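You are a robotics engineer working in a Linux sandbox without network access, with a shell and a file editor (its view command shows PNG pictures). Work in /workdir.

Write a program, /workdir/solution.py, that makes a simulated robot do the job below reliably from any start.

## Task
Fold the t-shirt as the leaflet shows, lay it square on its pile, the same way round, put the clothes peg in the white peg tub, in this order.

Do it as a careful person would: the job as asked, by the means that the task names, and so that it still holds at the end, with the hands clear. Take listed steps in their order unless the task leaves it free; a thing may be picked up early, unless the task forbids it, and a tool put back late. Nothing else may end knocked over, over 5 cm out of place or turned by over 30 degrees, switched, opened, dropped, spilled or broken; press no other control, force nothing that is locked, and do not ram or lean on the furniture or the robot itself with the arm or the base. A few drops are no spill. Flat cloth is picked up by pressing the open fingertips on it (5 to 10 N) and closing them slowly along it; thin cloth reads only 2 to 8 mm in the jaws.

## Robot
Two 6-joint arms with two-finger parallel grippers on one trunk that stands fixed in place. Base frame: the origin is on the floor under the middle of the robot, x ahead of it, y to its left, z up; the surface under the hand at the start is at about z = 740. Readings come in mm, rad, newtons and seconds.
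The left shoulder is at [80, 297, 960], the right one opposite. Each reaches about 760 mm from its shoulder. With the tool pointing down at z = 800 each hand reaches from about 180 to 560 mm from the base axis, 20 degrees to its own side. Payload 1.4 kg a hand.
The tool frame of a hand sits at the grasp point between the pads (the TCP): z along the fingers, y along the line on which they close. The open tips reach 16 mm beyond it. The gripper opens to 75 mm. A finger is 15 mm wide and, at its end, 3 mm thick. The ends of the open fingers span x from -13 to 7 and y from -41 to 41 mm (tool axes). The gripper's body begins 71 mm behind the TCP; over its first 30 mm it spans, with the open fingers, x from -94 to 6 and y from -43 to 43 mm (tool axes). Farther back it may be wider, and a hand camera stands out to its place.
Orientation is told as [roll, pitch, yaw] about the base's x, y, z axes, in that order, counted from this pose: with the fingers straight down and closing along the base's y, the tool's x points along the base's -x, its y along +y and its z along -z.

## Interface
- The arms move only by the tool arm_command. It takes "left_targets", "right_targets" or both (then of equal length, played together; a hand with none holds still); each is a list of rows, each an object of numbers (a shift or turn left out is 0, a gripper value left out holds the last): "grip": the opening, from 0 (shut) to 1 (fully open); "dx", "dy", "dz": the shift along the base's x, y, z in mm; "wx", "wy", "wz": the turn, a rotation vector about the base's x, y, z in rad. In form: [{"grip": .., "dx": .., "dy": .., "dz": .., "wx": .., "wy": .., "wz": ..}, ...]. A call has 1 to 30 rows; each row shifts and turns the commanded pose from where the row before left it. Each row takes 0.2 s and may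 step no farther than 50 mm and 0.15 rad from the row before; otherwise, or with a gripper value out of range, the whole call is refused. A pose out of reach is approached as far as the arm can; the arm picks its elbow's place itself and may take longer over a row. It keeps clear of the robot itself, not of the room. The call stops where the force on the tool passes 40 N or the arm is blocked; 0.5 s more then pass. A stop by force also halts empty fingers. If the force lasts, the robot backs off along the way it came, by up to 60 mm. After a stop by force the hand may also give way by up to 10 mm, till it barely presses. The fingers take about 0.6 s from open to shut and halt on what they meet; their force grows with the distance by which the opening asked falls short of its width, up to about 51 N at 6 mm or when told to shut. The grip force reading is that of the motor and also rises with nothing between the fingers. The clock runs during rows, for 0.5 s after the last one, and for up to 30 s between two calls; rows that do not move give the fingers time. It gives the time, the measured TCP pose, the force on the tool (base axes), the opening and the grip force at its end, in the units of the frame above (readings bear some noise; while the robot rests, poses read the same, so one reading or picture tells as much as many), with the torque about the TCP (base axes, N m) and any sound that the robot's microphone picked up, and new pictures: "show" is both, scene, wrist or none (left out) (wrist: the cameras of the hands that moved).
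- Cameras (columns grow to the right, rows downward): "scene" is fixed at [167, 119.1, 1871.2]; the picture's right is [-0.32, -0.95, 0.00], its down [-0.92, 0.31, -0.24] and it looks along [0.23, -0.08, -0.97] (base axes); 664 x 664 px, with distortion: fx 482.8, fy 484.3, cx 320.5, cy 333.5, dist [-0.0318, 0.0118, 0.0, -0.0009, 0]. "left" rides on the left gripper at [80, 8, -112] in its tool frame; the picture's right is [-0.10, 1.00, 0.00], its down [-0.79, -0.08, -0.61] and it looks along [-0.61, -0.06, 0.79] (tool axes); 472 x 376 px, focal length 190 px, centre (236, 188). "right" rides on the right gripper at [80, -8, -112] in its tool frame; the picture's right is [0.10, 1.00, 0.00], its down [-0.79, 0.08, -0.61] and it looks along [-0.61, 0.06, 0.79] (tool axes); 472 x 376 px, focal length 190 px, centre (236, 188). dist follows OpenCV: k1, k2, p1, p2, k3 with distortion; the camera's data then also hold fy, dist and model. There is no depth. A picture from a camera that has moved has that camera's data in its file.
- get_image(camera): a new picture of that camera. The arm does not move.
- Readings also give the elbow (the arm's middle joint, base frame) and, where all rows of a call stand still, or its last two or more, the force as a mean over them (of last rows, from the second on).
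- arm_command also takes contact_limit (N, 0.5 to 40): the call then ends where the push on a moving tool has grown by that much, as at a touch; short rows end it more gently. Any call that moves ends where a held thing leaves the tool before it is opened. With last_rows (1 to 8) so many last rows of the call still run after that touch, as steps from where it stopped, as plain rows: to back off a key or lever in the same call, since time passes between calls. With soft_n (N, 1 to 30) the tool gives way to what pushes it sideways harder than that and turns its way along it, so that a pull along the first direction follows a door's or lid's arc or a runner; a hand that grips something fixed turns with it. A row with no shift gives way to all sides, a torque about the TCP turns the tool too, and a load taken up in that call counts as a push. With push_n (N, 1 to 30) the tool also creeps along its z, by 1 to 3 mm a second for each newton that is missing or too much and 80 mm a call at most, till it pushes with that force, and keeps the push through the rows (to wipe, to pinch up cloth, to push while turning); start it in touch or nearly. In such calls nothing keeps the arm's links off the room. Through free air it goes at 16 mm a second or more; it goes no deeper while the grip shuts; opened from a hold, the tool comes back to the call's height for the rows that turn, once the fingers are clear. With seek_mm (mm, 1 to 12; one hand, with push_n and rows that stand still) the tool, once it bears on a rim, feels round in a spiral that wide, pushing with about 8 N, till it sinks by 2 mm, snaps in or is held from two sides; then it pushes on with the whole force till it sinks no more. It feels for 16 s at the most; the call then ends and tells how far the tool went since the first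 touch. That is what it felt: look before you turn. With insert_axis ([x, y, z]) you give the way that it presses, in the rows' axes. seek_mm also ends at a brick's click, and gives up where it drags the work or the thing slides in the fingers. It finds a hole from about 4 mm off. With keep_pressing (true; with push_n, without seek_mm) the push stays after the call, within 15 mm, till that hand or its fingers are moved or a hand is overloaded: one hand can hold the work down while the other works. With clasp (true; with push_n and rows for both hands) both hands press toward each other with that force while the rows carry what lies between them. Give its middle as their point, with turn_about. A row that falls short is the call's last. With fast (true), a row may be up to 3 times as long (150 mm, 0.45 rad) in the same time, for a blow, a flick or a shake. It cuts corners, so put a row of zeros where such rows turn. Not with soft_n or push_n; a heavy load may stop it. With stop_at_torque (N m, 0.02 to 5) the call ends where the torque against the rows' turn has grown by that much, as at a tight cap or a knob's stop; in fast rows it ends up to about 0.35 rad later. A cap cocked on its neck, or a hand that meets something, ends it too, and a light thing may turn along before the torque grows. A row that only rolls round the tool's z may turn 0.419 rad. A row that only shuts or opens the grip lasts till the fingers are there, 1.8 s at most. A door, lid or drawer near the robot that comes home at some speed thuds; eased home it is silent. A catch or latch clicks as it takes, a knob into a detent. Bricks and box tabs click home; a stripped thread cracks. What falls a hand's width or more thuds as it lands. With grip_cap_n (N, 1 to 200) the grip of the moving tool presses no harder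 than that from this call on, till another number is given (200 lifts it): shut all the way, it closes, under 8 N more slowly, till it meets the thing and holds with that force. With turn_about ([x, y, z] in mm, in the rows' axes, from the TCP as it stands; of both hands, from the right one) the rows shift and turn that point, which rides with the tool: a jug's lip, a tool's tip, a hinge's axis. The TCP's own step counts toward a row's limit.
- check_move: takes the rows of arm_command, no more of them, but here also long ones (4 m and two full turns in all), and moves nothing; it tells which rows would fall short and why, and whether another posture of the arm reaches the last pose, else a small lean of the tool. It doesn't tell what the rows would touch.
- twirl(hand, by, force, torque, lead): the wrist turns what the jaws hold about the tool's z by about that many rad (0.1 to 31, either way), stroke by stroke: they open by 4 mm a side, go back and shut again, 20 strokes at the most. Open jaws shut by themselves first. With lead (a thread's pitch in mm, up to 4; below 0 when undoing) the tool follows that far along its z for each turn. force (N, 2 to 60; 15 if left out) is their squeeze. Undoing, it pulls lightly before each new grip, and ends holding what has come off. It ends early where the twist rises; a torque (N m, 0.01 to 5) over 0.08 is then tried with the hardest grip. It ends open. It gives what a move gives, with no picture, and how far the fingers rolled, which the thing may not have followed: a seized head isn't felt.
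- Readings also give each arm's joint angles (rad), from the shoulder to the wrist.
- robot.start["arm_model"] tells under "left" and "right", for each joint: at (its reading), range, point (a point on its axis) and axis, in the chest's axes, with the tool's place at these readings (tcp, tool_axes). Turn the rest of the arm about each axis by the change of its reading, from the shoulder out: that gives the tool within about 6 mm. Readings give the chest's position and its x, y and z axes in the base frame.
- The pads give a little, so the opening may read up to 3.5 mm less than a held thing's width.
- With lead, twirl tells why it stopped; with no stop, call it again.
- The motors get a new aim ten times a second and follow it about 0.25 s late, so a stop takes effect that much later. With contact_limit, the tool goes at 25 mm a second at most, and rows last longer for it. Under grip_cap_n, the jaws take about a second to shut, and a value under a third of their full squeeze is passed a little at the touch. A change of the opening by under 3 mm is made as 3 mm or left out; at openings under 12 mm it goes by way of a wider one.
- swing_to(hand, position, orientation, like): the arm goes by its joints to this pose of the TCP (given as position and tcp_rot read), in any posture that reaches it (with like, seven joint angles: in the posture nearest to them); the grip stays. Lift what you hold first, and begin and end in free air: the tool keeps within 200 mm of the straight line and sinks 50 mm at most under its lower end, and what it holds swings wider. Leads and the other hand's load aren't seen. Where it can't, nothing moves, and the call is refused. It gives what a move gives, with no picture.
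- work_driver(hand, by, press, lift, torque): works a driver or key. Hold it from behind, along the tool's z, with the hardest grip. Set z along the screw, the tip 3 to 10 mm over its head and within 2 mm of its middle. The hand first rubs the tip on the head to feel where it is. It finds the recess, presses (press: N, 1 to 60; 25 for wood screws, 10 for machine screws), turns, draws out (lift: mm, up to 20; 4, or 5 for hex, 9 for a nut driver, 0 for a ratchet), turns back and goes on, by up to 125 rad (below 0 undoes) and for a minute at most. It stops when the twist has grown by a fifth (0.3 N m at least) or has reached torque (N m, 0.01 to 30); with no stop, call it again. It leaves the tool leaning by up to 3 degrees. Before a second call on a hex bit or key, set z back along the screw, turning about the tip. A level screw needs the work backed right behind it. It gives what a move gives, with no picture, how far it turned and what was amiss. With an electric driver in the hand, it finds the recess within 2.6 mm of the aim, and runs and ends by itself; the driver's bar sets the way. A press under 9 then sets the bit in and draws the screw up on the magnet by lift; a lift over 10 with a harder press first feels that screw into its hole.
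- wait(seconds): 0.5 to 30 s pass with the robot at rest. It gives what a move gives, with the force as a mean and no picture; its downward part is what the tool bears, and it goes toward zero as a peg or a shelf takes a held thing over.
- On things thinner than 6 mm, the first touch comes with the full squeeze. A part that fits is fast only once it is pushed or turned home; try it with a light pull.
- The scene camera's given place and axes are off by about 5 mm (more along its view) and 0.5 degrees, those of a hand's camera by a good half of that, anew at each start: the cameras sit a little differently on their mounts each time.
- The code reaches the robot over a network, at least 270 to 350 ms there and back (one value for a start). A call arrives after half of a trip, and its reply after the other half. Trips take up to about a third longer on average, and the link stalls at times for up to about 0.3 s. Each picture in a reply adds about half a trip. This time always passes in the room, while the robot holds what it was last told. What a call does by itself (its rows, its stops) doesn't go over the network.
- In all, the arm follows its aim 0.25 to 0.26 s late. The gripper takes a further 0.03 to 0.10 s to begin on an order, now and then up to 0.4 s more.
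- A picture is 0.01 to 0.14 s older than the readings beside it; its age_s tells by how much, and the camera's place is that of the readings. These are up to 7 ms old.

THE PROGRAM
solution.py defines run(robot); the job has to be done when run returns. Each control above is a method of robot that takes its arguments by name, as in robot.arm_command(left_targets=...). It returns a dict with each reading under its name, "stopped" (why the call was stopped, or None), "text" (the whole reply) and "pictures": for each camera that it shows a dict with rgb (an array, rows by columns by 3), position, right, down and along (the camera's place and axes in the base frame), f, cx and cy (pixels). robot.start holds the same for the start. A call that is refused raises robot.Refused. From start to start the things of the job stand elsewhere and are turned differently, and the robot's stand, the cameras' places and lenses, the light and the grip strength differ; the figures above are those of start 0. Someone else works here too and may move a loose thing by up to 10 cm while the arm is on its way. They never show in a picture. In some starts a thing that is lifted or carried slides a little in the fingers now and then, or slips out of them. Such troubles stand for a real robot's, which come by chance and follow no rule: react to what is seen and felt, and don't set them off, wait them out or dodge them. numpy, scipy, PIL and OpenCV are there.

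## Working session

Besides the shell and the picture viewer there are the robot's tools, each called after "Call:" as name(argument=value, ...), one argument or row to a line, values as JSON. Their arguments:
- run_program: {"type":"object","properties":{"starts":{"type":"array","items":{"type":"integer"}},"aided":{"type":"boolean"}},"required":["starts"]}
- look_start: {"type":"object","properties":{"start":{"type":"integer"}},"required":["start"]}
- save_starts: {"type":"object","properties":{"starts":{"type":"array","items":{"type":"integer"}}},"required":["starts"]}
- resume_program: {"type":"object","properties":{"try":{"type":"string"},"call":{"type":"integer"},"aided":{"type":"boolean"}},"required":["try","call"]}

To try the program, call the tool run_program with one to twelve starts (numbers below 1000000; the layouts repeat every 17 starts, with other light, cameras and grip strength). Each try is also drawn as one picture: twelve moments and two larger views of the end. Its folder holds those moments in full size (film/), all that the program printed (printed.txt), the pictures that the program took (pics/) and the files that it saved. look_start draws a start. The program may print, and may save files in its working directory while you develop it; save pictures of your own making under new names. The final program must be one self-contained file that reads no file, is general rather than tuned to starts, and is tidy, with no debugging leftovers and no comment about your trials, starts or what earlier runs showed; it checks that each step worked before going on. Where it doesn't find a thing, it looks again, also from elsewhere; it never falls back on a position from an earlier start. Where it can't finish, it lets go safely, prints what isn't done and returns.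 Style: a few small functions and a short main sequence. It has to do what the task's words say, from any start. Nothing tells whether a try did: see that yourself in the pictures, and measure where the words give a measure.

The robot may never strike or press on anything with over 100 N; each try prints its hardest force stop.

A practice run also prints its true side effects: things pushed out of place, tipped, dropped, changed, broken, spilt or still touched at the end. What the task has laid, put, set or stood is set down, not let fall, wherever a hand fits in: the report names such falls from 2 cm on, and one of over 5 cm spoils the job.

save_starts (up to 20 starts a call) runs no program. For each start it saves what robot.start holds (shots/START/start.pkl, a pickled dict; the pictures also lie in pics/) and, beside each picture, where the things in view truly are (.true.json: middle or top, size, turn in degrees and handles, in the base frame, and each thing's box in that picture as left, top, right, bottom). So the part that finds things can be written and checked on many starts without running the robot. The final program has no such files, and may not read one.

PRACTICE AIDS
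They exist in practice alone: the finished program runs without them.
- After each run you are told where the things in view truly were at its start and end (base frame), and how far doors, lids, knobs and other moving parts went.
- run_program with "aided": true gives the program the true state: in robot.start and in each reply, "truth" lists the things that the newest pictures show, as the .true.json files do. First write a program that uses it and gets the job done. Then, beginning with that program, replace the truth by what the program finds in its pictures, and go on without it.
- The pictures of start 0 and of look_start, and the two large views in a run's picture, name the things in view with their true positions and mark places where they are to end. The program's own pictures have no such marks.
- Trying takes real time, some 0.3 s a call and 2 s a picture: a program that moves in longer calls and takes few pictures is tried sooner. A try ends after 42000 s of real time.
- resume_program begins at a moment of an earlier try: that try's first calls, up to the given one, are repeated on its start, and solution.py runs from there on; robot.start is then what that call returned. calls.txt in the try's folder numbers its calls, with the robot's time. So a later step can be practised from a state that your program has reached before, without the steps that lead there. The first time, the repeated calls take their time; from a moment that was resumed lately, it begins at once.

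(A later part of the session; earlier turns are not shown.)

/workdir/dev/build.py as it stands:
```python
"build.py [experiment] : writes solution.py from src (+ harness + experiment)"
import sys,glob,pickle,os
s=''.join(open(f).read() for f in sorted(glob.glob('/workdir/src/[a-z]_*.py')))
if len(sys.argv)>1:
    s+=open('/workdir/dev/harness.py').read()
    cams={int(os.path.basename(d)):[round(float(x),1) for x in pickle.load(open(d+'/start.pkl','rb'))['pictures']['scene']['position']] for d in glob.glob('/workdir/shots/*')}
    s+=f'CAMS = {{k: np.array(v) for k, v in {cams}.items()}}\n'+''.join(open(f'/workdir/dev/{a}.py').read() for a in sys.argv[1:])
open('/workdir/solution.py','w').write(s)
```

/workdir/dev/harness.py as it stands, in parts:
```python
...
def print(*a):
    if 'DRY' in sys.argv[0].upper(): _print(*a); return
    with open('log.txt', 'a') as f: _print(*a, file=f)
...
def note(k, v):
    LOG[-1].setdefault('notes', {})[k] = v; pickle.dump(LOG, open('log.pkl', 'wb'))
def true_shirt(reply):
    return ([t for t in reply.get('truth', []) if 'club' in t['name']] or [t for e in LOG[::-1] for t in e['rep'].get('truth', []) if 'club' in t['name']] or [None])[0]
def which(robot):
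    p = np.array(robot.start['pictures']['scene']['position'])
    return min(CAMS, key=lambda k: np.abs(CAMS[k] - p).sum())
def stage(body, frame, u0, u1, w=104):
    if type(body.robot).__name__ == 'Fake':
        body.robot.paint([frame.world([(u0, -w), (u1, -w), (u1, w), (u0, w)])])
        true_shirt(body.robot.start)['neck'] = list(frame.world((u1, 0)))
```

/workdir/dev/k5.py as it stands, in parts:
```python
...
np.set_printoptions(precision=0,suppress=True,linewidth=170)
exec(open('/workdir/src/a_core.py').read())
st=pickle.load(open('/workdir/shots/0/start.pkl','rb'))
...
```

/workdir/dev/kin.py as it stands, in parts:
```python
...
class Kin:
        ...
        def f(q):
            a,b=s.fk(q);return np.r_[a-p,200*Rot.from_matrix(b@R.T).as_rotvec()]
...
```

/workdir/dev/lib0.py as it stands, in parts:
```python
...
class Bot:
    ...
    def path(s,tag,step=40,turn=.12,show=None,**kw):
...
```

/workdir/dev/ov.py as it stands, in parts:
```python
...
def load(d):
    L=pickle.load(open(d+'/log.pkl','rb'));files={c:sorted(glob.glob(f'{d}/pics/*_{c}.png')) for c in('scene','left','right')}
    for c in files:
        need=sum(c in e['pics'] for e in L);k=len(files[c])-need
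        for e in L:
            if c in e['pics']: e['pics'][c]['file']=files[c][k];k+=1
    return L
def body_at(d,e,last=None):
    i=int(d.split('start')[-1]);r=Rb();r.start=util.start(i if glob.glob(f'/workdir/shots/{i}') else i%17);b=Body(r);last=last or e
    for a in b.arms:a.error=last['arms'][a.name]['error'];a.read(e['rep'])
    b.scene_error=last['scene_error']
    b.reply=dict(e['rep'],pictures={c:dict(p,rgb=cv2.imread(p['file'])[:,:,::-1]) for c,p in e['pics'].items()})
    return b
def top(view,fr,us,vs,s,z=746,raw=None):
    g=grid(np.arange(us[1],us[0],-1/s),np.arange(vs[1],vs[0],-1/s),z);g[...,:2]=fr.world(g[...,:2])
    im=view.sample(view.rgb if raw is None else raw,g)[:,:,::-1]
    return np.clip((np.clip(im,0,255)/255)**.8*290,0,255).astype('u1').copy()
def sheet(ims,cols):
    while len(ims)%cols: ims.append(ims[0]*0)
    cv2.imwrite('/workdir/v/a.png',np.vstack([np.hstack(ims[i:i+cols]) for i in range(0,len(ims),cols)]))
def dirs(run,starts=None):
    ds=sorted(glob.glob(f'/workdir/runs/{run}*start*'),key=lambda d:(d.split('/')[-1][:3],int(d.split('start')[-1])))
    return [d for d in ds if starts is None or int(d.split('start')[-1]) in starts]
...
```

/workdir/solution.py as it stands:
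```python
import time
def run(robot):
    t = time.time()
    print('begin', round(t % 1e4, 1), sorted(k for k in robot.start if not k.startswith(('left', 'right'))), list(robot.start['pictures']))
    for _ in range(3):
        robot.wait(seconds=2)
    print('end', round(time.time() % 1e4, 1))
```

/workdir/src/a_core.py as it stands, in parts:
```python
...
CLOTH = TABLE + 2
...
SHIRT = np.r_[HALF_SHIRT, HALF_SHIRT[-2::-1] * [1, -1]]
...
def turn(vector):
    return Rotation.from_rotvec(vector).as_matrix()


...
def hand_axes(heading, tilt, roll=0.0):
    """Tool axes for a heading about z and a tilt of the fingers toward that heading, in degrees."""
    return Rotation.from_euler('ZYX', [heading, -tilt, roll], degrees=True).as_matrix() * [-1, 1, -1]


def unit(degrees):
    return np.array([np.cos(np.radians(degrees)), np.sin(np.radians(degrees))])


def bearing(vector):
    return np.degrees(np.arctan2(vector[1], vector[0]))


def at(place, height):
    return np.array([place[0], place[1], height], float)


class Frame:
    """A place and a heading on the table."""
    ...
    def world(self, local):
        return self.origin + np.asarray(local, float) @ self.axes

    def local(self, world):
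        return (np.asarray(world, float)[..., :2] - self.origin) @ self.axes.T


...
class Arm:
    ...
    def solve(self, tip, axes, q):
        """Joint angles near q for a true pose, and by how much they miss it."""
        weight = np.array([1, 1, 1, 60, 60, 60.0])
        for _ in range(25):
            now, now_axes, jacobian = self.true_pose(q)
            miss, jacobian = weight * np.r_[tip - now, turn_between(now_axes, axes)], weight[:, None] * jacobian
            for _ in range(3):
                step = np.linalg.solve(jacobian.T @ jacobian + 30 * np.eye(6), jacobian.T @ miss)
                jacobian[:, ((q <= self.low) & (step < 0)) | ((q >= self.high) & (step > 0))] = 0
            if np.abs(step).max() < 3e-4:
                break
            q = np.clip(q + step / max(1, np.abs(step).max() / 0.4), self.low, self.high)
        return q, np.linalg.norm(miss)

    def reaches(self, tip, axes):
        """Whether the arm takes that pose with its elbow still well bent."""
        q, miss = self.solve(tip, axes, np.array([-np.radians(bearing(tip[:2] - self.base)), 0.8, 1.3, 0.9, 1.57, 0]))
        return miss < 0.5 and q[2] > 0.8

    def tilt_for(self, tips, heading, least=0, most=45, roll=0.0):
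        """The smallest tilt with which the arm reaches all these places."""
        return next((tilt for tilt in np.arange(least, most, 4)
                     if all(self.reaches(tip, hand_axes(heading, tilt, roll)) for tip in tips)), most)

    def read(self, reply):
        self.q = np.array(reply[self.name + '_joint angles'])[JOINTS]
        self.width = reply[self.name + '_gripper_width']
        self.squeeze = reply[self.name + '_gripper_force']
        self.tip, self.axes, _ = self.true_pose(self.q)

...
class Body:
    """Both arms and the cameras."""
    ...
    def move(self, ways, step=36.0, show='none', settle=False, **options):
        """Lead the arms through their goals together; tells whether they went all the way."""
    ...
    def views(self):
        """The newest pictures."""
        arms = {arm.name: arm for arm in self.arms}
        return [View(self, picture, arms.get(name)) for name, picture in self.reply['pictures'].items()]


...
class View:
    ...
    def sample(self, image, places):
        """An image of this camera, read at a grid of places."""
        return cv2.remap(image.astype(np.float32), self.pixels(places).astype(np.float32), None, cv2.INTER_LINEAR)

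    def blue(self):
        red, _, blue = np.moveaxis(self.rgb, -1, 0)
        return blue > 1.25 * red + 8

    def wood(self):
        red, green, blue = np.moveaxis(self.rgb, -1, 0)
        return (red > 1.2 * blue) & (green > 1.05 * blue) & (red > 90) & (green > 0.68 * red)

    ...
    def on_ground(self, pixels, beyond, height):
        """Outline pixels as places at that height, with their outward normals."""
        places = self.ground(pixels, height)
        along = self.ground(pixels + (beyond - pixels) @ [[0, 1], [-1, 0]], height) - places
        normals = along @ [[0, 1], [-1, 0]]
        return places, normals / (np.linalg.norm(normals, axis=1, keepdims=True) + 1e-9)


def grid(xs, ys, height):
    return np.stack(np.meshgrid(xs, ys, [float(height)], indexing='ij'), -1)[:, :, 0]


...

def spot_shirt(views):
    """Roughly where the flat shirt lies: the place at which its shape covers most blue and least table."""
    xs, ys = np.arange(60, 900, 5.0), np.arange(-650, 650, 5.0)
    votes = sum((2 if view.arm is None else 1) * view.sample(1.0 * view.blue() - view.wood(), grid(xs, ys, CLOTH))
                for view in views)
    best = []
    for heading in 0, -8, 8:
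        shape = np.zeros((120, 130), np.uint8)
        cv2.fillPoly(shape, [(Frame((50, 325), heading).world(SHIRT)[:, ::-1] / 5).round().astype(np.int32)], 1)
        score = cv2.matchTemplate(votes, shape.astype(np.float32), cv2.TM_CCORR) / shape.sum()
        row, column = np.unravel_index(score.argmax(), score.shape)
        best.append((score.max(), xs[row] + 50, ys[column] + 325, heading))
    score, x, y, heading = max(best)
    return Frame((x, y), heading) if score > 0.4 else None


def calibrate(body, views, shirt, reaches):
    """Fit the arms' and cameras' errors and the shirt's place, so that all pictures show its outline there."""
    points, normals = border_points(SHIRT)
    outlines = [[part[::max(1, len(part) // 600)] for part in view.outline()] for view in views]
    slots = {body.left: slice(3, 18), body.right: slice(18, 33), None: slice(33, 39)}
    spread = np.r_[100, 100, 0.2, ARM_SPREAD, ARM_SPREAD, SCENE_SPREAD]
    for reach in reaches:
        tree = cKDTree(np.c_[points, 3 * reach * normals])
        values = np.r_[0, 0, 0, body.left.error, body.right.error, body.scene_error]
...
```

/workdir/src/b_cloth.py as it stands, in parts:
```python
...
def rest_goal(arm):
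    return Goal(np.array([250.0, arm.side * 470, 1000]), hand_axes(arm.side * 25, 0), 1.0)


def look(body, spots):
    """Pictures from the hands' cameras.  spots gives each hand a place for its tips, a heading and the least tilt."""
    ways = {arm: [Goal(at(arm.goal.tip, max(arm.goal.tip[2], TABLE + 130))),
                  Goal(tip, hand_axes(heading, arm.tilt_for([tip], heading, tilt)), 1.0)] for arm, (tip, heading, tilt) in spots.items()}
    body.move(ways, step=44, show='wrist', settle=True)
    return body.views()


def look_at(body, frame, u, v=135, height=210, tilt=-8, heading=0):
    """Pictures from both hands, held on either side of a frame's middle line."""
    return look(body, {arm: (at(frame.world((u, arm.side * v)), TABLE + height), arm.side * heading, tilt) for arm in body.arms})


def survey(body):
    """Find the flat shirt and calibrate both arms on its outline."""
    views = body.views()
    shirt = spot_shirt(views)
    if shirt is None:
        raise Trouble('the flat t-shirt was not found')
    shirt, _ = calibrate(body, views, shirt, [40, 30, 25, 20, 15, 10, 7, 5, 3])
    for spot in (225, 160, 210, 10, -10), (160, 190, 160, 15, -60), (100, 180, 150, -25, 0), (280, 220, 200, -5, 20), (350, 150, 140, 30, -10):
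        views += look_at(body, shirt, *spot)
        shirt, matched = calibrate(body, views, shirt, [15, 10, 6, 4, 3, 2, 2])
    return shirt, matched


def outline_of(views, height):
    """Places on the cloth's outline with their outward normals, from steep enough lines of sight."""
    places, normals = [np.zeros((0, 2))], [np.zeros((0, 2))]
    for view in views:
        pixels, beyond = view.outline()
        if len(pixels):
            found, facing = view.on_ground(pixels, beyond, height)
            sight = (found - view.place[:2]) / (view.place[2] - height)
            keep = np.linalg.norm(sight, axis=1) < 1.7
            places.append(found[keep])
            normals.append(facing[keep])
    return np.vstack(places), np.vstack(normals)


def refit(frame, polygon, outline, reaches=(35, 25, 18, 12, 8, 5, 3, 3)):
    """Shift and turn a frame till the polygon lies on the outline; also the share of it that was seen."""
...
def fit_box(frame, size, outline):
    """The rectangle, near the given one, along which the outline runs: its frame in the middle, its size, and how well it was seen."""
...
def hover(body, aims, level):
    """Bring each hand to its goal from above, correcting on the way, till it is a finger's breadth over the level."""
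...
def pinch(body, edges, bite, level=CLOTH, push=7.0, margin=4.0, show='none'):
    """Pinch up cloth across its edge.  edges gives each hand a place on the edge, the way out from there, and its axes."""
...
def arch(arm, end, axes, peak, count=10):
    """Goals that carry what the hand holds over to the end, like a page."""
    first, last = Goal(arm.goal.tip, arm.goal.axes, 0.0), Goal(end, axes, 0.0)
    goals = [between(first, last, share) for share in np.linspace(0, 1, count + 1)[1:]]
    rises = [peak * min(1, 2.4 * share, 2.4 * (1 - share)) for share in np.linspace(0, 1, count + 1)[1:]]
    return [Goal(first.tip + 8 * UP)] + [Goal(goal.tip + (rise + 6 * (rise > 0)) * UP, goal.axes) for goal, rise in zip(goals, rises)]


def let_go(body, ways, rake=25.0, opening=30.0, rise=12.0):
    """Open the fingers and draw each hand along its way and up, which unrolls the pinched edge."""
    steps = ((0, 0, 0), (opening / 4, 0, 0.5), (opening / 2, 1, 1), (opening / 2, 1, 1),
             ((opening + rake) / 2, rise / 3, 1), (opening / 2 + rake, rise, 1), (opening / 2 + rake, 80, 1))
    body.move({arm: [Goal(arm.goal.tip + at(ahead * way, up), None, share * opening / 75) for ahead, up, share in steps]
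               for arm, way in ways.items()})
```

```bash
cd /workdir && grep -E "pinch" runs/007_start{0,3,11}/log.txt | cut -c1-150 | head -20; cat > dev/t.py <<'E'
import sys;sys.path.insert(0,'/workdir/dev')
from ov import *
np.set_printoptions(precision=0,suppress=True,linewidth=200)
ims=[]
for d in dirs('007',[10,0,9]):
    L=load(d);i=[i for i,e in enumerate(L) if 'pack' in e.get('notes',{})][0]
    fr=Frame(*L[i]['notes']['pack'][:2]);b=body_at(d,L[i-1])
    for v in b.views():
        ims.append(top(v,fr,(-190,190),(-170,170),.75))
        print(d[-2:],v.arm.name,[tuple(v.sample(v.rgb,at(fr.world((u,0)),742)[None,None])[0,0].astype(int).tolist()) for u in(-100,-125,-135,-145,-160)])
sheet(ims,6)
E
python dev/t.py
```

```text
runs/007_start0/log.txt: 14 pinch     t=43.8 T=58999 l tip [227.6 176.5 741.3] miss [ 3.7  4.  -0.7] F [-4.6, 3.8, 4.4] w 3.4 10.6 
runs/007_start0/log.txt: 22 pinch     t=65.5 T=59937 l tip [492.3 243.8 740.3] miss [-10.7   6.5  -1.7] F [-10.0, 2.7, 8.0] w 4.6 10.6 
runs/007_start0/log.txt: 32 pinch     t=97.9 T=60936 r tip [ 216.1 -119.3  745.9] miss [-2.5 -7.   3.9] F [-4.2, -6.0, 7.2] w 4.2 15.7 
runs/007_start0/log.txt: 40 pinch     t=119.6 T=61568 r tip [ 497.3 -194.3  742.8] miss [-6.2 -6.   0.8] F [-9.1, -2.7, 9.1] w 3.0 17.1 
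runs/007_start0/log.txt: 57 pinch     t=176.0 T=62443 l tip [235.5  87.5 741.6] miss [-7.4 -1.2 -1.4] F [-7.2, 2.2, 6.6] w 1.5 51.1 
runs/007_start0/log.txt: 57 pinch     t=176.0 T=62443 r tip [238.7 -47.9 743.3] miss [-5.9 -0.   0.3] F [-6.4, -3.0, 12.8] w 3.8 20.2 
runs/007_start0/log.txt: 69 pinch     t=215.0 T=63921 l tip [308.1  27.5 743.1] miss [-11.1   1.7  -0.9] F [-5.9, 5.8, 10.3] w 4.2 11.9 
runs/007_start3/log.txt: 14 pinch     t=41.2 T=58941 l tip [286.  232.7 744.6] miss [-2.1  2.3  2.6] F [-4.8, 2.3, 6.8] w 3.7 17.9 
runs/007_start3/log.txt: 22 pinch     t=61.9 T=59903 l tip [569.7 305.9 747.2] miss [-5.1  5.4  5.2] F [-12.5, 1.0, 11.2] w 3.7 20.4 
runs/007_start3/log.txt: 32 pinch     t=93.9 T=60876 r tip [278.8 -67.1 739.9] miss [-3.3 -8.6 -2.1] F [-5.0, -5.3, 5.9] w 2.7 51.3 
runs/007_start3/log.txt: 40 pinch     t=114.7 T=61509 r tip [ 557.6 -137.5  739.3] miss [-6.7 -4.3 -2.7] F [-9.7, -4.4, 9.7] w 3.1 51.2 
runs/007_start3/log.txt: 51 pinch     t=151.4 T=62225 l tip [250.1 147.3 742.8] miss [-2.2 -2.5 -0.2] F [-5.2, -0.7, 7.4] w 0.0 39.5 
runs/007_start3/log.txt: 51 pinch     t=151.4 T=62225 r tip [249.    8.4 742.7] miss [-6.2  1.  -0.3] F [-6.2, -3.7, 11.5] w 4.4 11.6 
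runs/007_start11/log.txt: 14 pinch     t=41.3 T=58988 l tip [249.5 134.6 743.5] miss [-4.8  7.3  1.5] F [-3.5, 5.2, 7.7] w 4.3 10.7 
runs/007_start11/log.txt: 22 pinch     t=63.2 T=59924 l tip [496.3 188.8 741.8] miss [-7.8  7.1 -0.2] F [-9.5, 4.2, 8.3] w 3.5 22.3 
runs/007_start11/log.txt: 32 pinch     t=94.5 T=60930 r tip [ 246.3 -169.8  741.5] miss [-1.1 -5.2 -0.5] F [-4.7, -3.4, 4.7] w 2.7 60.1 
runs/007_start11/log.txt: 40 pinch     t=116.1 T=61561 r tip [ 491.2 -238.4  740.7] miss [-9.2 -8.8 -1.3] F [-11.1, -2.8, 7.7] w 4.7 13.7 
runs/007_start11/log.txt: 59 pinch     t=175.6 T=62459 l tip [235.8  36.8 744. ] miss [-7.6 -3.8  1. ] F [-6.3, 3.5, 11.8] w 3.5 18.9 
runs/007_start11/log.txt: 59 pinch     t=175.6 T=62459 r tip [237.5 -93.5 741. ] miss [-6.2  0.3 -2. ] F [-6.9, -2.2, 6.7] w 3.5 15.7 
t0 right [(68, 88, 122), (142, 111, 79), (188, 148, 96), (0, 0, 0), (0, 0, 0)]
t0 left [(51, 71, 103), (62, 71, 90), (135, 113, 77), (153, 130, 87), (150, 126, 85)]
t9 right [(51, 68, 95), (45, 58, 80), (101, 80, 54), (142, 114, 76), (145, 117, 76)]
t9 left [(64, 85, 121), (61, 77, 107), (140, 110, 75), (188, 148, 99), (0, 0, 0)]
10 right [(57, 69, 90), (54, 54, 57), (99, 78, 48), (130, 102, 64), (0, 0, 0)]
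10 left [(37, 52, 76), (40, 46, 57), (88, 71, 45), (120, 97, 62), (0, 0, 0)]
```

View /workdir/v/a.png

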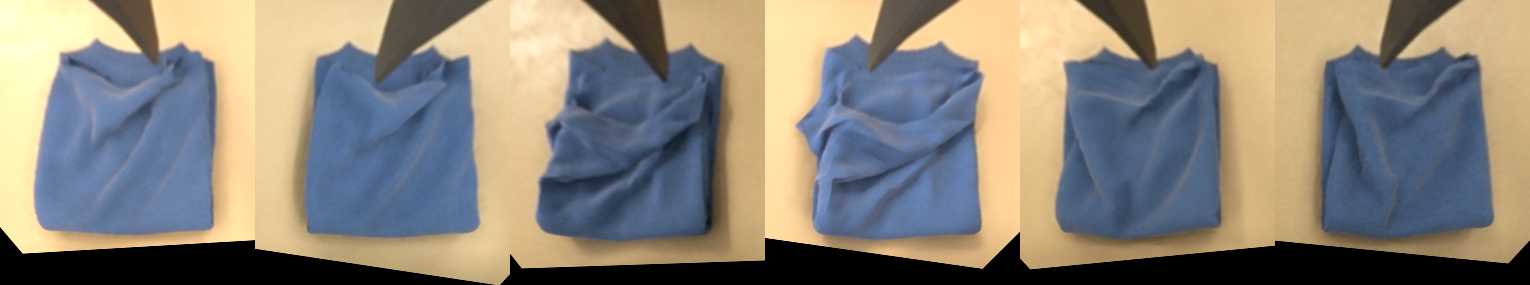

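```bash
cd /workdir && python - <<'E'
s=open('src/a_core.py').read()
s=s.replace("weight = np.array([1, 1, 1, 60, 60, 60.0])","weight = np.array([1, 1, 1, 25, 25, 25.0])")
s=s.replace("& (red > 90) &","& (red > 58) &")
s=s.replace("return miss < 0.5 and q[2] > 0.8","return miss < 0.25 and q[2] > bend").replace("def reaches(self, tip, axes):","def reaches(self, tip, axes, bend=0.8):")
old=s[s.index("def spot_shirt(views):"):s.index("def calibrate(")]
new='''def spot(views, polygon, headings, xs, ys, height=CLOTH):
    """Roughly where a blue shape lies: the frame in which it covers most blue and least table, and its score."""
    reach = 5 * int(np.abs(polygon).max() / 4)
    xs, ys = np.arange(xs[0] - reach, xs[1] + reach, 5.0), np.arange(ys[0] - reach, ys[1] + reach, 5.0)
    votes = sum((2 if view.arm is None else 1) * view.sample(1.0 * view.blue() - view.wood(), grid(xs, ys, height))
                for view in views)
    best = []
    for heading in headings:
        shape = np.zeros((2 * reach // 5,) * 2, np.uint8)
        cv2.fillPoly(shape, [(Frame((reach, reach), heading).world(polygon)[:, ::-1] / 5).round().astype(np.int32)], 1)
        score = cv2.matchTemplate(votes, shape.astype(np.float32), cv2.TM_CCORR) / shape.sum()
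        row, column = np.unravel_index(score.argmax(), score.shape)
        best.append((score.max(), xs[row] + reach, ys[column] + reach, heading))
    score, x, y, heading = max(best)
    return Frame((x, y), heading), score


'''
s=s.replace(old,new)
open('src/a_core.py','w').write(s)
s=open('src/b_cloth.py').read()
s=s.replace('''    shirt = spot_shirt(views)
    if shirt is None:''','''    shirt, score = spot(views, SHIRT, (0, -8, 8), (110, 350), (-330, 330))
    if score < 0.4:''')
s=s.replace('''def outline_of(views, height):
    """Places on the cloth's outline with their outward normals, from steep enough lines of sight."""''','''def outline_of(views, thickness=0.0, level=CLOTH):
    """Places on the outline of cloth that thick with their outward normals, from steep enough lines of sight."""''')
s=s.replace('''            found, facing = view.on_ground(pixels, beyond, height)
            sight = (found - view.place[:2]) / (view.place[2] - height)
            keep = np.linalg.norm(sight, axis=1) < 1.7
            places.append(found[keep])''','''            found, facing = view.on_ground(pixels, beyond, level + thickness / 4)
            sight = (found - view.place[:2]) / (view.place[2] - level)
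            hidden = thickness * np.maximum((sight * facing).sum(1), 0)
            keep = (np.linalg.norm(sight, axis=1) < 1.7) & (hidden < 10)
            places.append((found - facing * hidden[:, None])[keep])''')
open('src/b_cloth.py','w').write(s)
E
cat > dev/t.py <<'E'
import sys;sys.path.insert(0,'/workdir/dev')
from ov import *
exec(open('/workdir/src/b_cloth.py').read())
np.set_printoptions(precision=0,suppress=True,linewidth=200)
ims=[]
BOX=np.array([(-1,-1),(-1,1),(1,1),(1,-1)])*[123.,104]
for d in dirs('007',[0,1,3,6,7,10,11,12]):
    L=load(d);I=[i for i,e in enumerate(L) if 'pack' in e.get('notes',{})]
    if not I: continue
    i=I[0]
    fr=Frame(*L[i]['notes']['pack'][:2]);views=body_at(d,L[i-1]).views()+body_at(d,L[i]).views()
    g,sc=spot(views,BOX,range(-40,41,5),fr.origin[0]+np.array([-100,100]),fr.origin[1]+np.array([-100,100]),748)
    O=outline_of(views,18);f,size,seen=fit_box(g,(247,208),O)
    t=[t for t in L[i]['rep']['truth'] if 'club' in t['name']][0]
    print(d[-2:],g.origin,g.heading,round(sc,1),'|',f.origin,round(f.heading,1),size,seen,'|',np.array(t['corners'])[:,:2].ravel(),t['top_z'])
    im=top(views[0],f,(-170,170),(-150,150),.75)
    for p in f.local(O[0]): cv2.circle(im,(int((150-p[1])*.75),int((170-p[0])*.75)),0,(0,0,255),-1)
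    cv2.rectangle(im,(int((150-size[1]/2)*.75),int((170-size[0]/2)*.75)),(int((150+size[1]/2)*.75),int((170+size[0]/2)*.75)),(0,160,0),1)
    ims.append(im)
sheet(ims,7)
E
python dev/t.py
```

```text
t0 [402.  19.] 5 2.5 | [399.  20.] -0.1 [238. 214.] 0.875 | [531. 121. 294. 129. 307. -86. 525. -78.] 785.0
t1 [391. -82.] 5 2.3 | [392. -80.] 3.1 [239. 212.] 0.5 | [ 506.   34.  280.   18.  310. -192.  527. -171.] 793.0
t3 [401.  47.] 5 2.4 | [403.  46.] 4.5 [252. 212.] 0.125 | [514. 153. 269. 125. 263. -58. 534. -26.] 789.0
t6 [411.  22.] 15 3.0 | [402.  23.] 10.9 [279. 219.] 0.875 | [520. 150. 260.  86. 267. -75. 551. -58.] 796.0
t7 [ 400. -122.] 5 2.3 | [ 401. -120.] 2.6 [234. 203.] 0.875 | [ 519.  -17.  287.  -22.  303. -227.  530. -207.] 783.0
10 [384.  18.] -5 2.4 | [383.  19.] -0.3 [232. 204.] 0.625 | [499. 113. 271. 120. 278. -84. 497. -78.] 786.0
11 [399. -21.] 5 2.5 | [396. -25.] 1.3 [234. 206.] 1.0 | [ 517.   86.  292.   77.  301. -127.  524. -120.] 780.0
12 [ 402. -149.] 15 2.4 | [ 392. -146.] 6.6 [264. 208.] 0.25 | [ 508.  -31.  274.  -73.  312. -262.  530. -235.] 793.0
```

View /workdir/v/a.png

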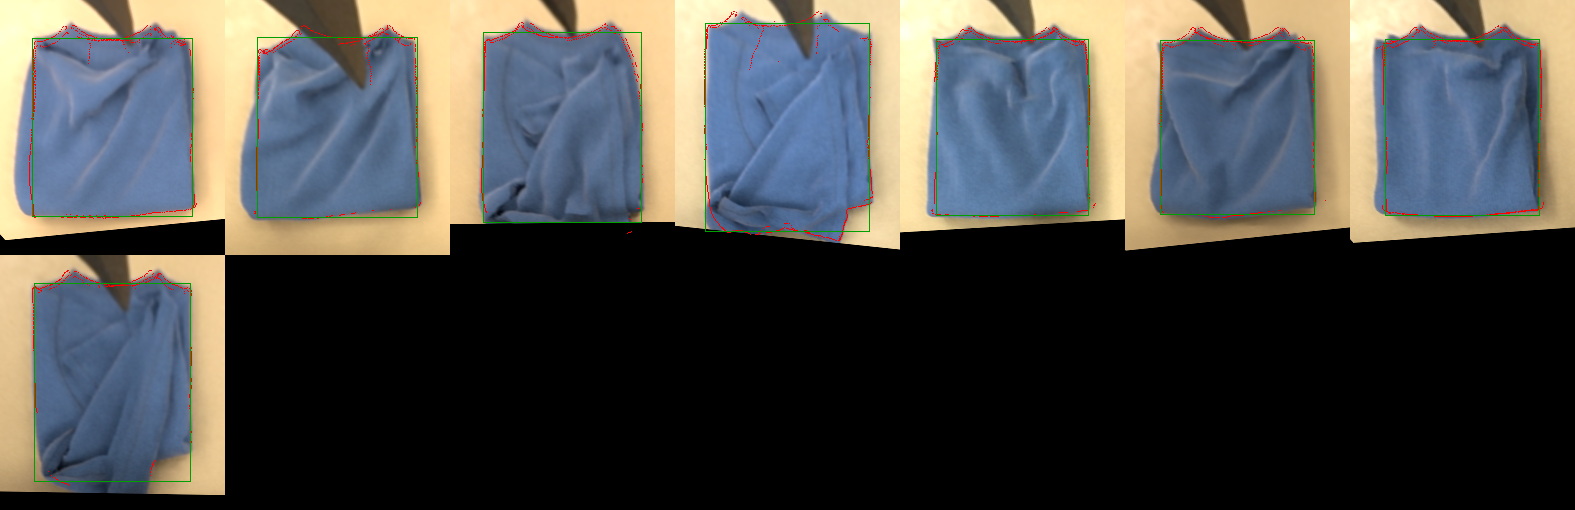

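```bash
cd /workdir && cat > dev/lib4.py <<'E'
SLEEVE = np.array([(293, 183), (277, 219), (376, 281), (386, 271), (420, 214)], float)
NECK = np.r_[[(474, 100)], HALF_SHIRT[8:], HALF_SHIRT[-2:7:-1] * [1, -1], [(474, -100)]]
BOX = np.array([(-1, -1), (-1, 1), (1, 1), (1, -1)]) * [121.0, 104]
PILE = 781.0
def tell(body):
    t = true_shirt(body.reply); print('   truth', t and [np.array(t[k]).astype(int).tolist() for k in ('corners', 'top_z', 'neck') if k in t])
def park(body, frame, tag=''):
    body.move({a: [Goal(at(a.goal.tip, max(a.goal.tip[2], 900))), rest_goal(a)] for a in body.arms}, step=44, show='scene', settle=True)
    note('shirt', (frame.origin, frame.heading)); note('tag', tag); tell(body)
def aside(body, arm):
    body.move({arm: [Goal(at(arm.goal.tip, max(arm.goal.tip[2], 900))), rest_goal(arm)]}, step=44)
def flip(body, arm, shirt, fold, place, out, cloth, cloth_out, bite, peak, least, rake, lift=0):
    s = arm.side
    aside(body, body.right if s > 0 else body.left)
    inner = np.array(cloth) - bite * np.array(cloth_out)
    end = at(shirt.world((inner[0], s * (2 * fold + 8) - inner[1])), TABLE + 12 + lift)
    h0, h1 = bearing(out) - s * 90, shirt.heading - (bearing(cloth_out) - s * 90)
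    t1 = arm.tilt_for([end + at(-s * shirt.axes[1] * 30, 10)], h1, least)
    t0 = arm.tilt_for([at(place, CLOTH), at(place, CLOTH + 60)], h0, max(least, t1 - 20))
    t1 = max(t1, t0 - 10)
    print('   flip', place, round(h0), t0, '->', end, round(h1), t1)
    pinch(body, {arm: (place, out, hand_axes(h0, t0))}, bite)
    if arm.width < 0.8:
        body.move({arm: [Goal(arm.goal.tip + 5 * UP, grip=.3), Goal(arm.goal.tip + 60 * UP)]}); return False
    body.move({arm: arch(arm, end, hand_axes(h1, t1), peak * abs(abs(inner[1]) - fold))}, step=40, settle=True)
    let_go(body, {arm: -s * shirt.axes[1]}, rake, 26 if lift else 30, 15 if lift else 12)
    return True
def fold_side(body, arm, shirt, fold):
    u, bite1, cuff, bite2, peak, lift, rake = 60, 36, 35, 35, .8, 6, 25; s = arm.side
    for k in range(3):
        if flip(body, arm, shirt, fold, shirt.world((u, s * (182 + 2 * k))), s * shirt.axes[1], (u, s * 182), (0, s), bite1 + 4 * k, .7, -25, rake): break
    for k in range(3):
        views = look(body, {arm: (at(shirt.world((330, s * 225)), 910), 0, -5)})
        poly = SLEEVE if s > 0 else (SLEEVE * [1, -1])[::-1]
        guess = Frame(Frame(shirt.world((305, s * 225)), shirt.heading + s * 10).world((-340, -s * 245)), shirt.heading + s * 10)
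        sleeve, seen = refit(guess, poly, outline_of(views))
        print('   sleeve', shirt.local(sleeve.world((376, s * 281))), round(sleeve.heading - shirt.heading), seen); note('sleeve', (sleeve.origin, sleeve.heading))
        cout = unit(122) * [1, s]; cpt = np.array([376, s * 281]) - cuff * unit(32) * [1, s]
        if flip(body, arm, shirt, fold, sleeve.world(cpt), cout @ sleeve.axes, cpt, cout, bite2 + 4 * k, peak, 0, rake, lift * (s < 0)): break
def see_strip(body, shirt):
    return look_at(body, shirt, 90, tilt=-12) + look_at(body, shirt, 330)
def slide(body, strip, by):
    aims = {}
    for a in body.arms:
        p = at(strip.world((40, a.side * 78)), TABLE + 5); h = -a.side * 35
        aims[a] = Goal(p, hand_axes(h, a.tilt_for([p + at(by, 0), p + 60 * UP], h, 20)), 0.25)
    hover(body, aims, TABLE + 18)
    body.move({a: [g, Goal(push=4), Goal(push=4), Goal(g.tip + at(by, 0), push=4), Goal(push=4), Goal(g.tip + at(by, 15)), Goal(g.tip + at(by, 55))] for a, g in aims.items()}, step=18)
def fold_hem(body, strip, size, inset, bite, lean, apart, land, rake):
    hem = Frame(strip.world((-size[0] / 2, 0)), strip.heading)
    hands = {a: a.side * (size[1] / 2 - inset) for a in body.arms}
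    ax = lambda a, fr, roll=0: hand_axes(fr.heading - a.side * 90, 30, a.side * roll)
    body.move({a: [Goal(at(hem.world((110, v + a.side * 25)), 900), ax(a, hem))] for a, v in hands.items()}, step=44)
    todo = dict(hands)
    for k in range(3):
        pinch(body, {a: (hem.world((0, v)), -hem.axes[0], ax(a, hem, lean)) for a, v in todo.items()}, bite + 5 * k, TABLE + 2, 8 + k, 5 + 2 * k)
        body.move({a: [Goal(a.goal.tip + 10 * UP), Goal()] for a in todo})
        todo = {a: v for a, v in todo.items() if a.width < 2.2}
        if not todo or k == 2: break
        print('   hem again', [a.name for a in todo])
        let_go(body, {a: -hem.axes[0] for a in todo}, 0, 30, 14)
    hands = {a: v + a.side * apart for a, v in hands.items()}
    back = 200 - hem.origin[0]; stage(body, hem, 74, 324)
    body.move({a: [Goal(at(hem.world((u, v)), TABLE + z), ax(a, hem, r)) for u, z, r in
                   ((bite, 60, lean), (back + 35, 170, 8), (back, 240, 15), (back + 90, 215, 8), (back + 180, 150, 0))] for a, v in hands.items()}, step=38, show='both', settle=True)
    tell(body); t = true_shirt(body.reply)
    outline = outline_of([v for v in body.views() if v.arm])
    neck, seen = max((refit(Frame(hem.world((-d, 0)), hem.heading), NECK, outline) for d in (90, 130, 170, 210, 250)), key=lambda r: r[1])
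    tn = CONV(t['neck']) if 'neck' in t else neck.world((484, 0))
    print('   neck', neck.world((484, 0)), neck.heading, seen, 'true', tn)
    if np.linalg.norm(neck.world((484, 0)) - tn) > 15: neck = Frame(tn - 484 * hem.axes[0], hem.heading); print('   USED TRUTH')
    mid = hem.local(neck.world((490, 0))); top = Frame(neck.world((490, 0)), hem.heading + np.degrees(mid[1] / 400))
    ends = {a: at(top.world((land - 490, v)), TABLE + 24) for a, v in hands.items()}
    rolls = {a: next((r for r in range(-15, 45, 5) if a.reaches(ends[a] + at(top.axes[0] * 35, 10), ax(a, top, r))), 45) for a in hands}
    print('   ends', list(ends.values()), list(rolls.values()))
    body.move({a: [Goal(ends[a] + at(-top.axes[0] * 35, 50), ax(a, top, rolls[a])), Goal(ends[a])] for a in hands}, step=26, show='wrist', settle=True)
    let_go(body, {a: top.axes[0] for a in hands}, rake)
    stage(body, top, -242, 0)
    return Frame(top.world((-120, 0)), top.heading)
def see_pack(body, pack, spread=15):
    views = look_at(body, pack, -70, tilt=-12) + look_at(body, pack, 40, tilt=-8)
    guess, score = spot(views, BOX, pack.heading + np.arange(-spread, spread + 1, 5), pack.origin[0] + np.array([-110, 110]), pack.origin[1] + np.array([-110, 110]), TABLE + 8)
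    pack, size, seen = fit_box(guess, (240, 208), outline_of(views, 18))
    print('   pack', pack.origin, round(pack.heading, 1), size, seen, round(score, 2)); note('pack', (pack.origin, pack.heading, size)); tell(body)
    return pack, size
def side_axes(arm, heading, alpha, rho, spin=-90):
    return hand_axes(heading - arm.side * (90 - alpha), rho) @ turn([0, 0, np.radians(arm.side * spin)])
def scoop(body, pack, size, u, alphas, rho, opening=68, depth=38, push=1.0, lift=0):
    """Slide a finger of each hand under a side edge of the pack, and shut."""
    aims, ends = {}, {}; rise = (opening / 2 + 3) * np.sin(np.radians(rho)); behind = (opening / 2 + 3) * np.cos(np.radians(rho))
    for a, alpha in alphas.items():
        way = unit(pack.heading - a.side * (90 - alpha)); c, s = unit(alpha)
        ends[a] = pack.world((u, a.side * (size[1] / 2 - depth)))
        aims[a] = Goal(at(ends[a] - way * ((depth + 13 + 8 * abs(s)) / c - behind), TABLE + rise + lift), side_axes(a, pack.heading, alpha, rho), opening / 75)
    body.move({a: [Goal(at(a.goal.tip, max(a.goal.tip[2], 900))), Goal(at(g.tip, 900), g.axes, g.grip)] for a, g in aims.items()}, step=44)
    hover(body, aims, TABLE + rise + lift + 6)
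    body.move({a: [g, Goal(push=2), Goal(push=4), Goal(push=4)] for a, g in aims.items()}, step=12)
    levels = {a: a.tip[2] for a in aims}; print('   level', [round(z - TABLE - rise, 1) for z in levels.values()])
    body.move({a: [Goal(at(g.tip, levels[a]), push=push), Goal(at(ends[a], levels[a]), push=push), Goal(push=push)] for a, g in aims.items()}, step=12, show='wrist')
    body.move({a: [Goal(at(ends[a], levels[a] - k * (rise - 22)), None, (1 - k) * opening / 75) for k in (.3, .6, 1)] + [Goal()] * 3 for a in aims}, show='wrist')
def unhand(body, ways, opening=38):
    body.move({a: [Goal(grip=opening / 150), Goal(grip=opening / 75), Goal(), Goal(a.goal.tip + at(25 * w, 3)), Goal(a.goal.tip + at(58 * w, 12)), Goal(a.goal.tip + at(66 * w, 80))] for a, w in ways.items()}, step=22)
def turn_over(body, pack, size, cy, rho, apart, depth, back, lift=0):
    u = size[0] / 2 - back; span = size[0] - back
    scoop(body, pack, size, u, {a: 0 for a in body.arms}, rho, depth=depth, lift=lift)
    half = size[1] / 2 - depth + apart; end = Frame((305, cy + np.clip(20 - cy, -35, 40)), 0)
    mid = Frame((pack.world((u, 0)) + end.world((span + 12, 0))) / 2, pack.heading / 2)
    def goal(a, fr, u, z, alpha, rho, spin): return Goal(at(fr.world((u, a.side * half)), TABLE + z + lift * (z < 100)), side_axes(a, fr.heading, alpha, rho, spin))
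    body.move({a: [goal(a, pack, u, 34, 0, rho, -90), goal(a, pack, u + 5, 100, 5, 62, -65), goal(a, mid, 0, 175, 12, 68, -35), goal(a, end, span + 15, span + 38, 20, 70, -5)] for a in body.arms}, step=38, show='both')
    tell(body)
    body.move({a: [goal(a, end, *p) for p in ((span - 25, span - 5, 22, 66, 20), (110, 142, 22, 58, 50), (45, 78, 20, 52, 72), (10, 38, 18, 48, 88), (0, 26, 18, 48, 90))] for a in body.arms}, step=34, show='both', settle=True)
    print('   q', [np.degrees(a.q) for a in body.arms])
    unhand(body, {a: unit(a.side * 100) for a in body.arms})
    stage(body, end, -back, span)
    return Frame(end.world((u, 0)), 0)
def shove(body, arm, pack, place, target, level, push=4.0, opening=75, across=False, step=18):
    """Press on the pack at a place and take it along till it lies at the target."""
    aside(body, body.right if arm is body.left else body.left)
    angle = target.heading - pack.heading; start = at(pack.world(place), level + 8); finish = at(target.world(place), level + 8)
    middle = bearing((start + finish)[:2] / 2 - arm.base) if across is None else (pack.heading + target.heading) / 2 + (0 if across else 90)
    aim = Goal(start, hand_axes(middle - angle / 2, 0), opening / 75)
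    body.move({arm: [Goal(at(arm.goal.tip, max(arm.goal.tip[2], level + 130))), Goal(at(start, level + 130), hand_axes(middle - angle / 4, 0), aim.grip)]}, step=44)
    hover(body, {arm: aim}, level + 28)
    way = [Goal(start + k * (finish - start), hand_axes(middle + (k - .5) * angle, 0), None, push) for k in (.25, .5, .75, 1)]
    body.move({arm: [aim, Goal(push=push / 2), Goal(push=push)]}, step=14)
    body.move({arm: way + [Goal(push=push)]}, step=step, show='both')
    body.move({arm: [Goal(finish + 12 * UP), Goal(finish + 90 * UP)]}, step=25)
def carry(body, pack, size, pile, alphas, rho, apart, depth, back, lift=0):
    L, R = body.arms; u = size[0] / 2 - back; span = size[0] - back; half = size[1] / 2 - depth + apart
    scoop(body, pack, size, u, alphas, rho, depth=depth, lift=lift)
    for short in range(0, 200, 5):
        end = Frame(pile.world((0, -short)), pile.heading)
        if R.reaches(at(end.world((u + 4, -half)), PILE + 24), side_axes(R, end.heading, alphas[R], 60), 0.6): break
    print('   short', short)
    def goal(a, fr, u, z, more, rho, spin): return Goal(at(fr.world((u, a.side * half)), z + lift * (z < 860)), side_axes(a, fr.heading, alphas[a] + more * (a is L), rho, spin))
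    top = PILE + span + 42; near = u - span
    body.move({a: [goal(a, pack, u, TABLE + 34, 0, rho, -90), goal(a, pack, u - 25, TABLE + 110, 0, 60, -70), goal(a, pack, u - 95, TABLE + 215, 0, 62, -55), goal(a, pack, u - 130, top, 5, 58, -50)] for a in body.arms}, step=38, show='both')
    tell(body)
    body.move({a: [goal(a, end, near + 10, top, 25, 50, -55), Goal()] for a in body.arms}, step=34, show='both')
    print('   q', [np.degrees(a.q) for a in body.arms])
    body.move({a: [goal(a, end, near + du, PILE + z, *p) for du, z, *p in ((30, span - 2, 20, 52, -58), (span - 110, 140, 10, 56, -68), (span - 45, 76, 0, 58, -80), (span - 8, 36, 0, 60, -90), (span + 2, 24, 0, 60, -90))] for a in body.arms}, step=30, show='both', settle=True)
    print('   q', [np.degrees(a.q) for a in body.arms]); tell(body)
    unhand(body, {a: -unit(end.heading - a.side * (90 - alphas[a])) for a in body.arms})
    return end, short
E
cat > dev/air.py <<'E'
def run(robot):
    body = Body(robot); L, R = body.arms
    t0 = true_shirt(robot.start); cy = t0['neck'][1]
    P = {0: (339, 411, 2), 1: (363, 326, 14), 2: (323, 381, -10), 3: (375, 496, -2), 6: (309, 500, 2), 7: (374, 308, 1), 12: (360, 295, 8), 14: (333, 454, 9), 15: (316, 404, -7)}[which(robot)]
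    pile = Frame(P[:2], P[2]); size = np.array([238., 208]); pack = Frame((395, cy - 15), 0)
    def guard(f, *a, **k):
        try: return f(*a, **k)
        except robot.Refused as e: print('REFUSED', f.__name__, str(e)[:300])
    p = guard(turn_over, body, pack, size, cy, 57, 4, 38, 38, lift=45) or pack
    park(body, p)
    guard(shove, body, L if p.origin[1] > -25 else R, Frame(p.origin, 180), (0, 0), Frame(p.origin, 0), TABLE + 50, push=0, across=None, step=44)
    guard(carry, body, p, size, pile, {L: 30, R: 33}, 57, 4, 38, 38, lift=45)
E
python dev/build.py lib4 air && python dev/dry.py 0 1 3 6 12 15 | grep -E "==|!!!|short|   q|REFUSED|Error|Trace|turn_over|carry" | cut -c1-170
```

```text
== start 0
  8 turn_over t=18.8 T=68732 l tip [519.8  89.8 977.6] miss [-0.2 -0.2 -0.4] F [0, 0, 0] w 3 50 
  8 turn_over t=18.8 T=68732 r tip [519.8 -49.9 977.4] miss [-0.2  0.1 -0.6] F [0, 0, 0] w 3 50 
  9 turn_over t=23.9 T=68732 l tip [304.7  89.8 811.4] miss [-0.3 -0.2  0.4] F [0, 0, 0] w 3 50 
  9 turn_over t=23.9 T=68732 r tip [304.9 -49.7 811. ] miss [-0.1  0.3 -0. ] F [0, 0, 0] w 3 50 
   q [array([  32.8,    5.4,  167.7,  -36. ,   64.6, -113.9]), array([  39.3,    9.8,  161.5,  -34.3,   66.3, -113.3])]
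   short 0
 31 carry     t=91.9 T=68734 l tip [ 336.9   90.1 1022.8] miss [-0.1  0.1 -0.2] F [0, 0, 0] w 3 50 
 31 carry     t=91.9 T=68734 r tip [ 333.2  -49.3 1019. ] miss [-3.8  0.7 -4. ] F [0, 0, 0] w 3 50 
 32 carry     t=97.0 T=68735 l tip [ 228.   476.7 1023.1] miss [ 0.4 -0.4  0.1] F [0, 0, 0] w 3 50 
 32 carry     t=97.0 T=68735 r tip [ 204.7  300.2 1023.7] miss [-27.9 -37.    0.7] F [0, 0, 0] w 3 50 
   q [array([-73. ,  -1.9, 100.8,  84.2,  43.1, -47.3]), array([  93.6,   68. ,   27.2,   46.2,  161. , -113.8])]
 33 carry     t=108.4 T=68735 l tip [419.8 484.2 849.9] miss [ 0.3  0.4 -0.1] F [0, 0, 0] w 3 50 
 33 carry     t=108.4 T=68735 r tip [389.3 306.8 860. ] miss [-35.1 -37.2  10. ] F [0, 0, 0] w 3 50 
   q [array([-47.5,  61.4,  60.3,  83.1,  33.5, -29.1]), array([  70.7,   76.4,   27.2,   36.7,  116.9, -113.8])]
== time 117.60000000000001
== start 1
 42 turn_over t=18.4 T=68737 l tip [519.8  39.9 977.4] miss [-0.2 -0.1 -0.6] F [0, 0, 0] w 3 50 
 42 turn_over t=18.4 T=68737 r tip [ 520.2 -100.   977.7] miss [ 0.2  0.  -0.3] F [0, 0, 0] w 3 50 
 43 turn_over t=23.5 T=68737 l tip [304.9  39.9 811. ] miss [-0.1 -0.1  0. ] F [0, 0, 0] w 3 50 
 43 turn_over t=23.5 T=68737 r tip [305.1 -99.5 811. ] miss [0.1 0.5 0. ] F [0, 0, 0] w 3 50 
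   q [array([  41.3,   10.9,  160.2,  -34.7,   67.7, -111.6]), array([  31.3,    4.4,  168.9,  -36. ,   64.5, -114.1])]
   short 0
 63 carry     t=88.5 T=68740 l tip [ 333.2   39.7 1019.4] miss [-3.8 -0.3 -3.6] F [0, 0, 0] w 3 50 
 63 carry     t=88.5 T=68740 r tip [ 338.6  -99.3 1023.7] miss [1.6 0.7 0.7] F [0, 0, 0] w 3 50 
 64 carry     t=92.0 T=68740 l tip [ 249.   364.6 1013.5] miss [ 8.7 -2.9 -9.5] F [0, 0, 0] w 3 50 
 64 carry     t=92.0 T=68740 r tip [ 275.   233.5 1024.2] miss [0.8 1.8 1.2] F [0, 0, 0] w 3 50 
   q [array([  48.8,  -35.8,  163.1,   83.8,  174. , -112.4]), array([62.4, 29. , 70.8, 30. , 83.4, 49.3])]
 65 carry     t=96.5 T=68740 l tip [423.1 409.9 850.3] miss [-3.5 -4.1  0.3] F [0, 0, 0] w 3 50 
 65 carry     t=96.5 T=68740 r tip [461.5 279.  851.4] miss [1.  0.8 1.4] F [0, 0, 0] w 3 50 
   q [array([  12.4,   57.6,  104.2,   83.8,  174. , -112.4]), array([47. , 68.4, 53.1,  0.2, 69.4, 77.5])]
== time 99.60000000000001
== start 3
 74 turn_over t=18.4 T=68741 l tip [519.7 115.1 977.7] miss [-0.3  0.1 -0.3] F [0, 0, 0] w 3 50 
 74 turn_over t=18.4 T=68741 r tip [520.  -25.1 977.4] miss [-0.  -0.1 -0.6] F [0, 0, 0] w 3 50 
 75 turn_over t=23.5 T=68741 l tip [304.6 114.7 811.5] miss [-0.4 -0.3  0.5] F [0, 0, 0] w 3 50 
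 75 turn_over t=23.5 T=68741 r tip [305.  -25.  810.9] miss [ 0.   0.  -0.1] F [0, 0, 0] w 3 50 
   q [array([  28.9,    2.5,  171.2,  -36.6,   64.4, -113.7]), array([  43.9,   12.6,  157.9,  -34.8,   69.5, -109.6])]Traceback (most recent call last):
  File "/workdir/dev/dry.py", line 52, in <module>
    for i in sys.argv[1:]: print('== start',i);f=Fake(int(i));m.run(f);print('== time',f.t)
                                                              ~~~~~^^^
  File "/workdir/solution.py", line 709, in run
    guard(shove, body, L if p.origin[1] > -25 else R, Frame(p.origin, 180), (0, 0), Frame(p.origin, 0), TABLE + 50, push=0, across=None, step=44)
    ~~~~~^^^^^^^^^^^^^^^^^^^^^^^^^^^^^^^^^^^^^^^^^^^^^^^^^^^^^^^^^^^^^^^^^^^^^^^^^^^^^^^^^^^^^^^^^^^^^^^^^^^^^^^^^^^^^^^^^^^^^^^^^^^^^^^^^^^^^^^^
  File "/workdir/solution.py", line 705, in guard
    try: return f(*a, **k)
                ~^^^^^^^^^
  File "/workdir/solution.py", line 680, in shove
    body.move({arm: way + [Goal(push=push)]}, step=step, show='both')
    ~~~~~~~~~^^^^^^^^^^^^^^^^^^^^^^^^^^^^^^^^^^^^^^^^^^^^^^^^^^^^^^^^
  File "/workdir/solution.py", line 530, in _logged
    ok = _move(self, ways, step, show, settle, **options)
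  File "/workdir/solution.py", line 216, in move
    self.reply = self.robot.arm_command(**rows, show=show if first + 30 >= total else 'none', **options)
                 ~~~~~~~~~~~~~~~~~~~~~~^^^^^^^^^^^^^^^^^^^^^^^^^^^^^^^^^^^^^^^^^^^^^^^^^^^^^^^^^^^^^^^^^
  File "/workdir/dev/dry.py", line 33, in arm_command
    assert np.linalg.norm(d)<=50.01*m and np.linalg.norm(w)<=.1501*m,(d,w)
           ^^^^^^^^^^^^^^^^^^^^^^^^^^^^^^^^^^^^^^^^^^^^^^^^^^^^^^^^^
AssertionError: (array([ 5.3, 10.3,  5.3]), array([-0.1, -0. ,  0.1]))
```

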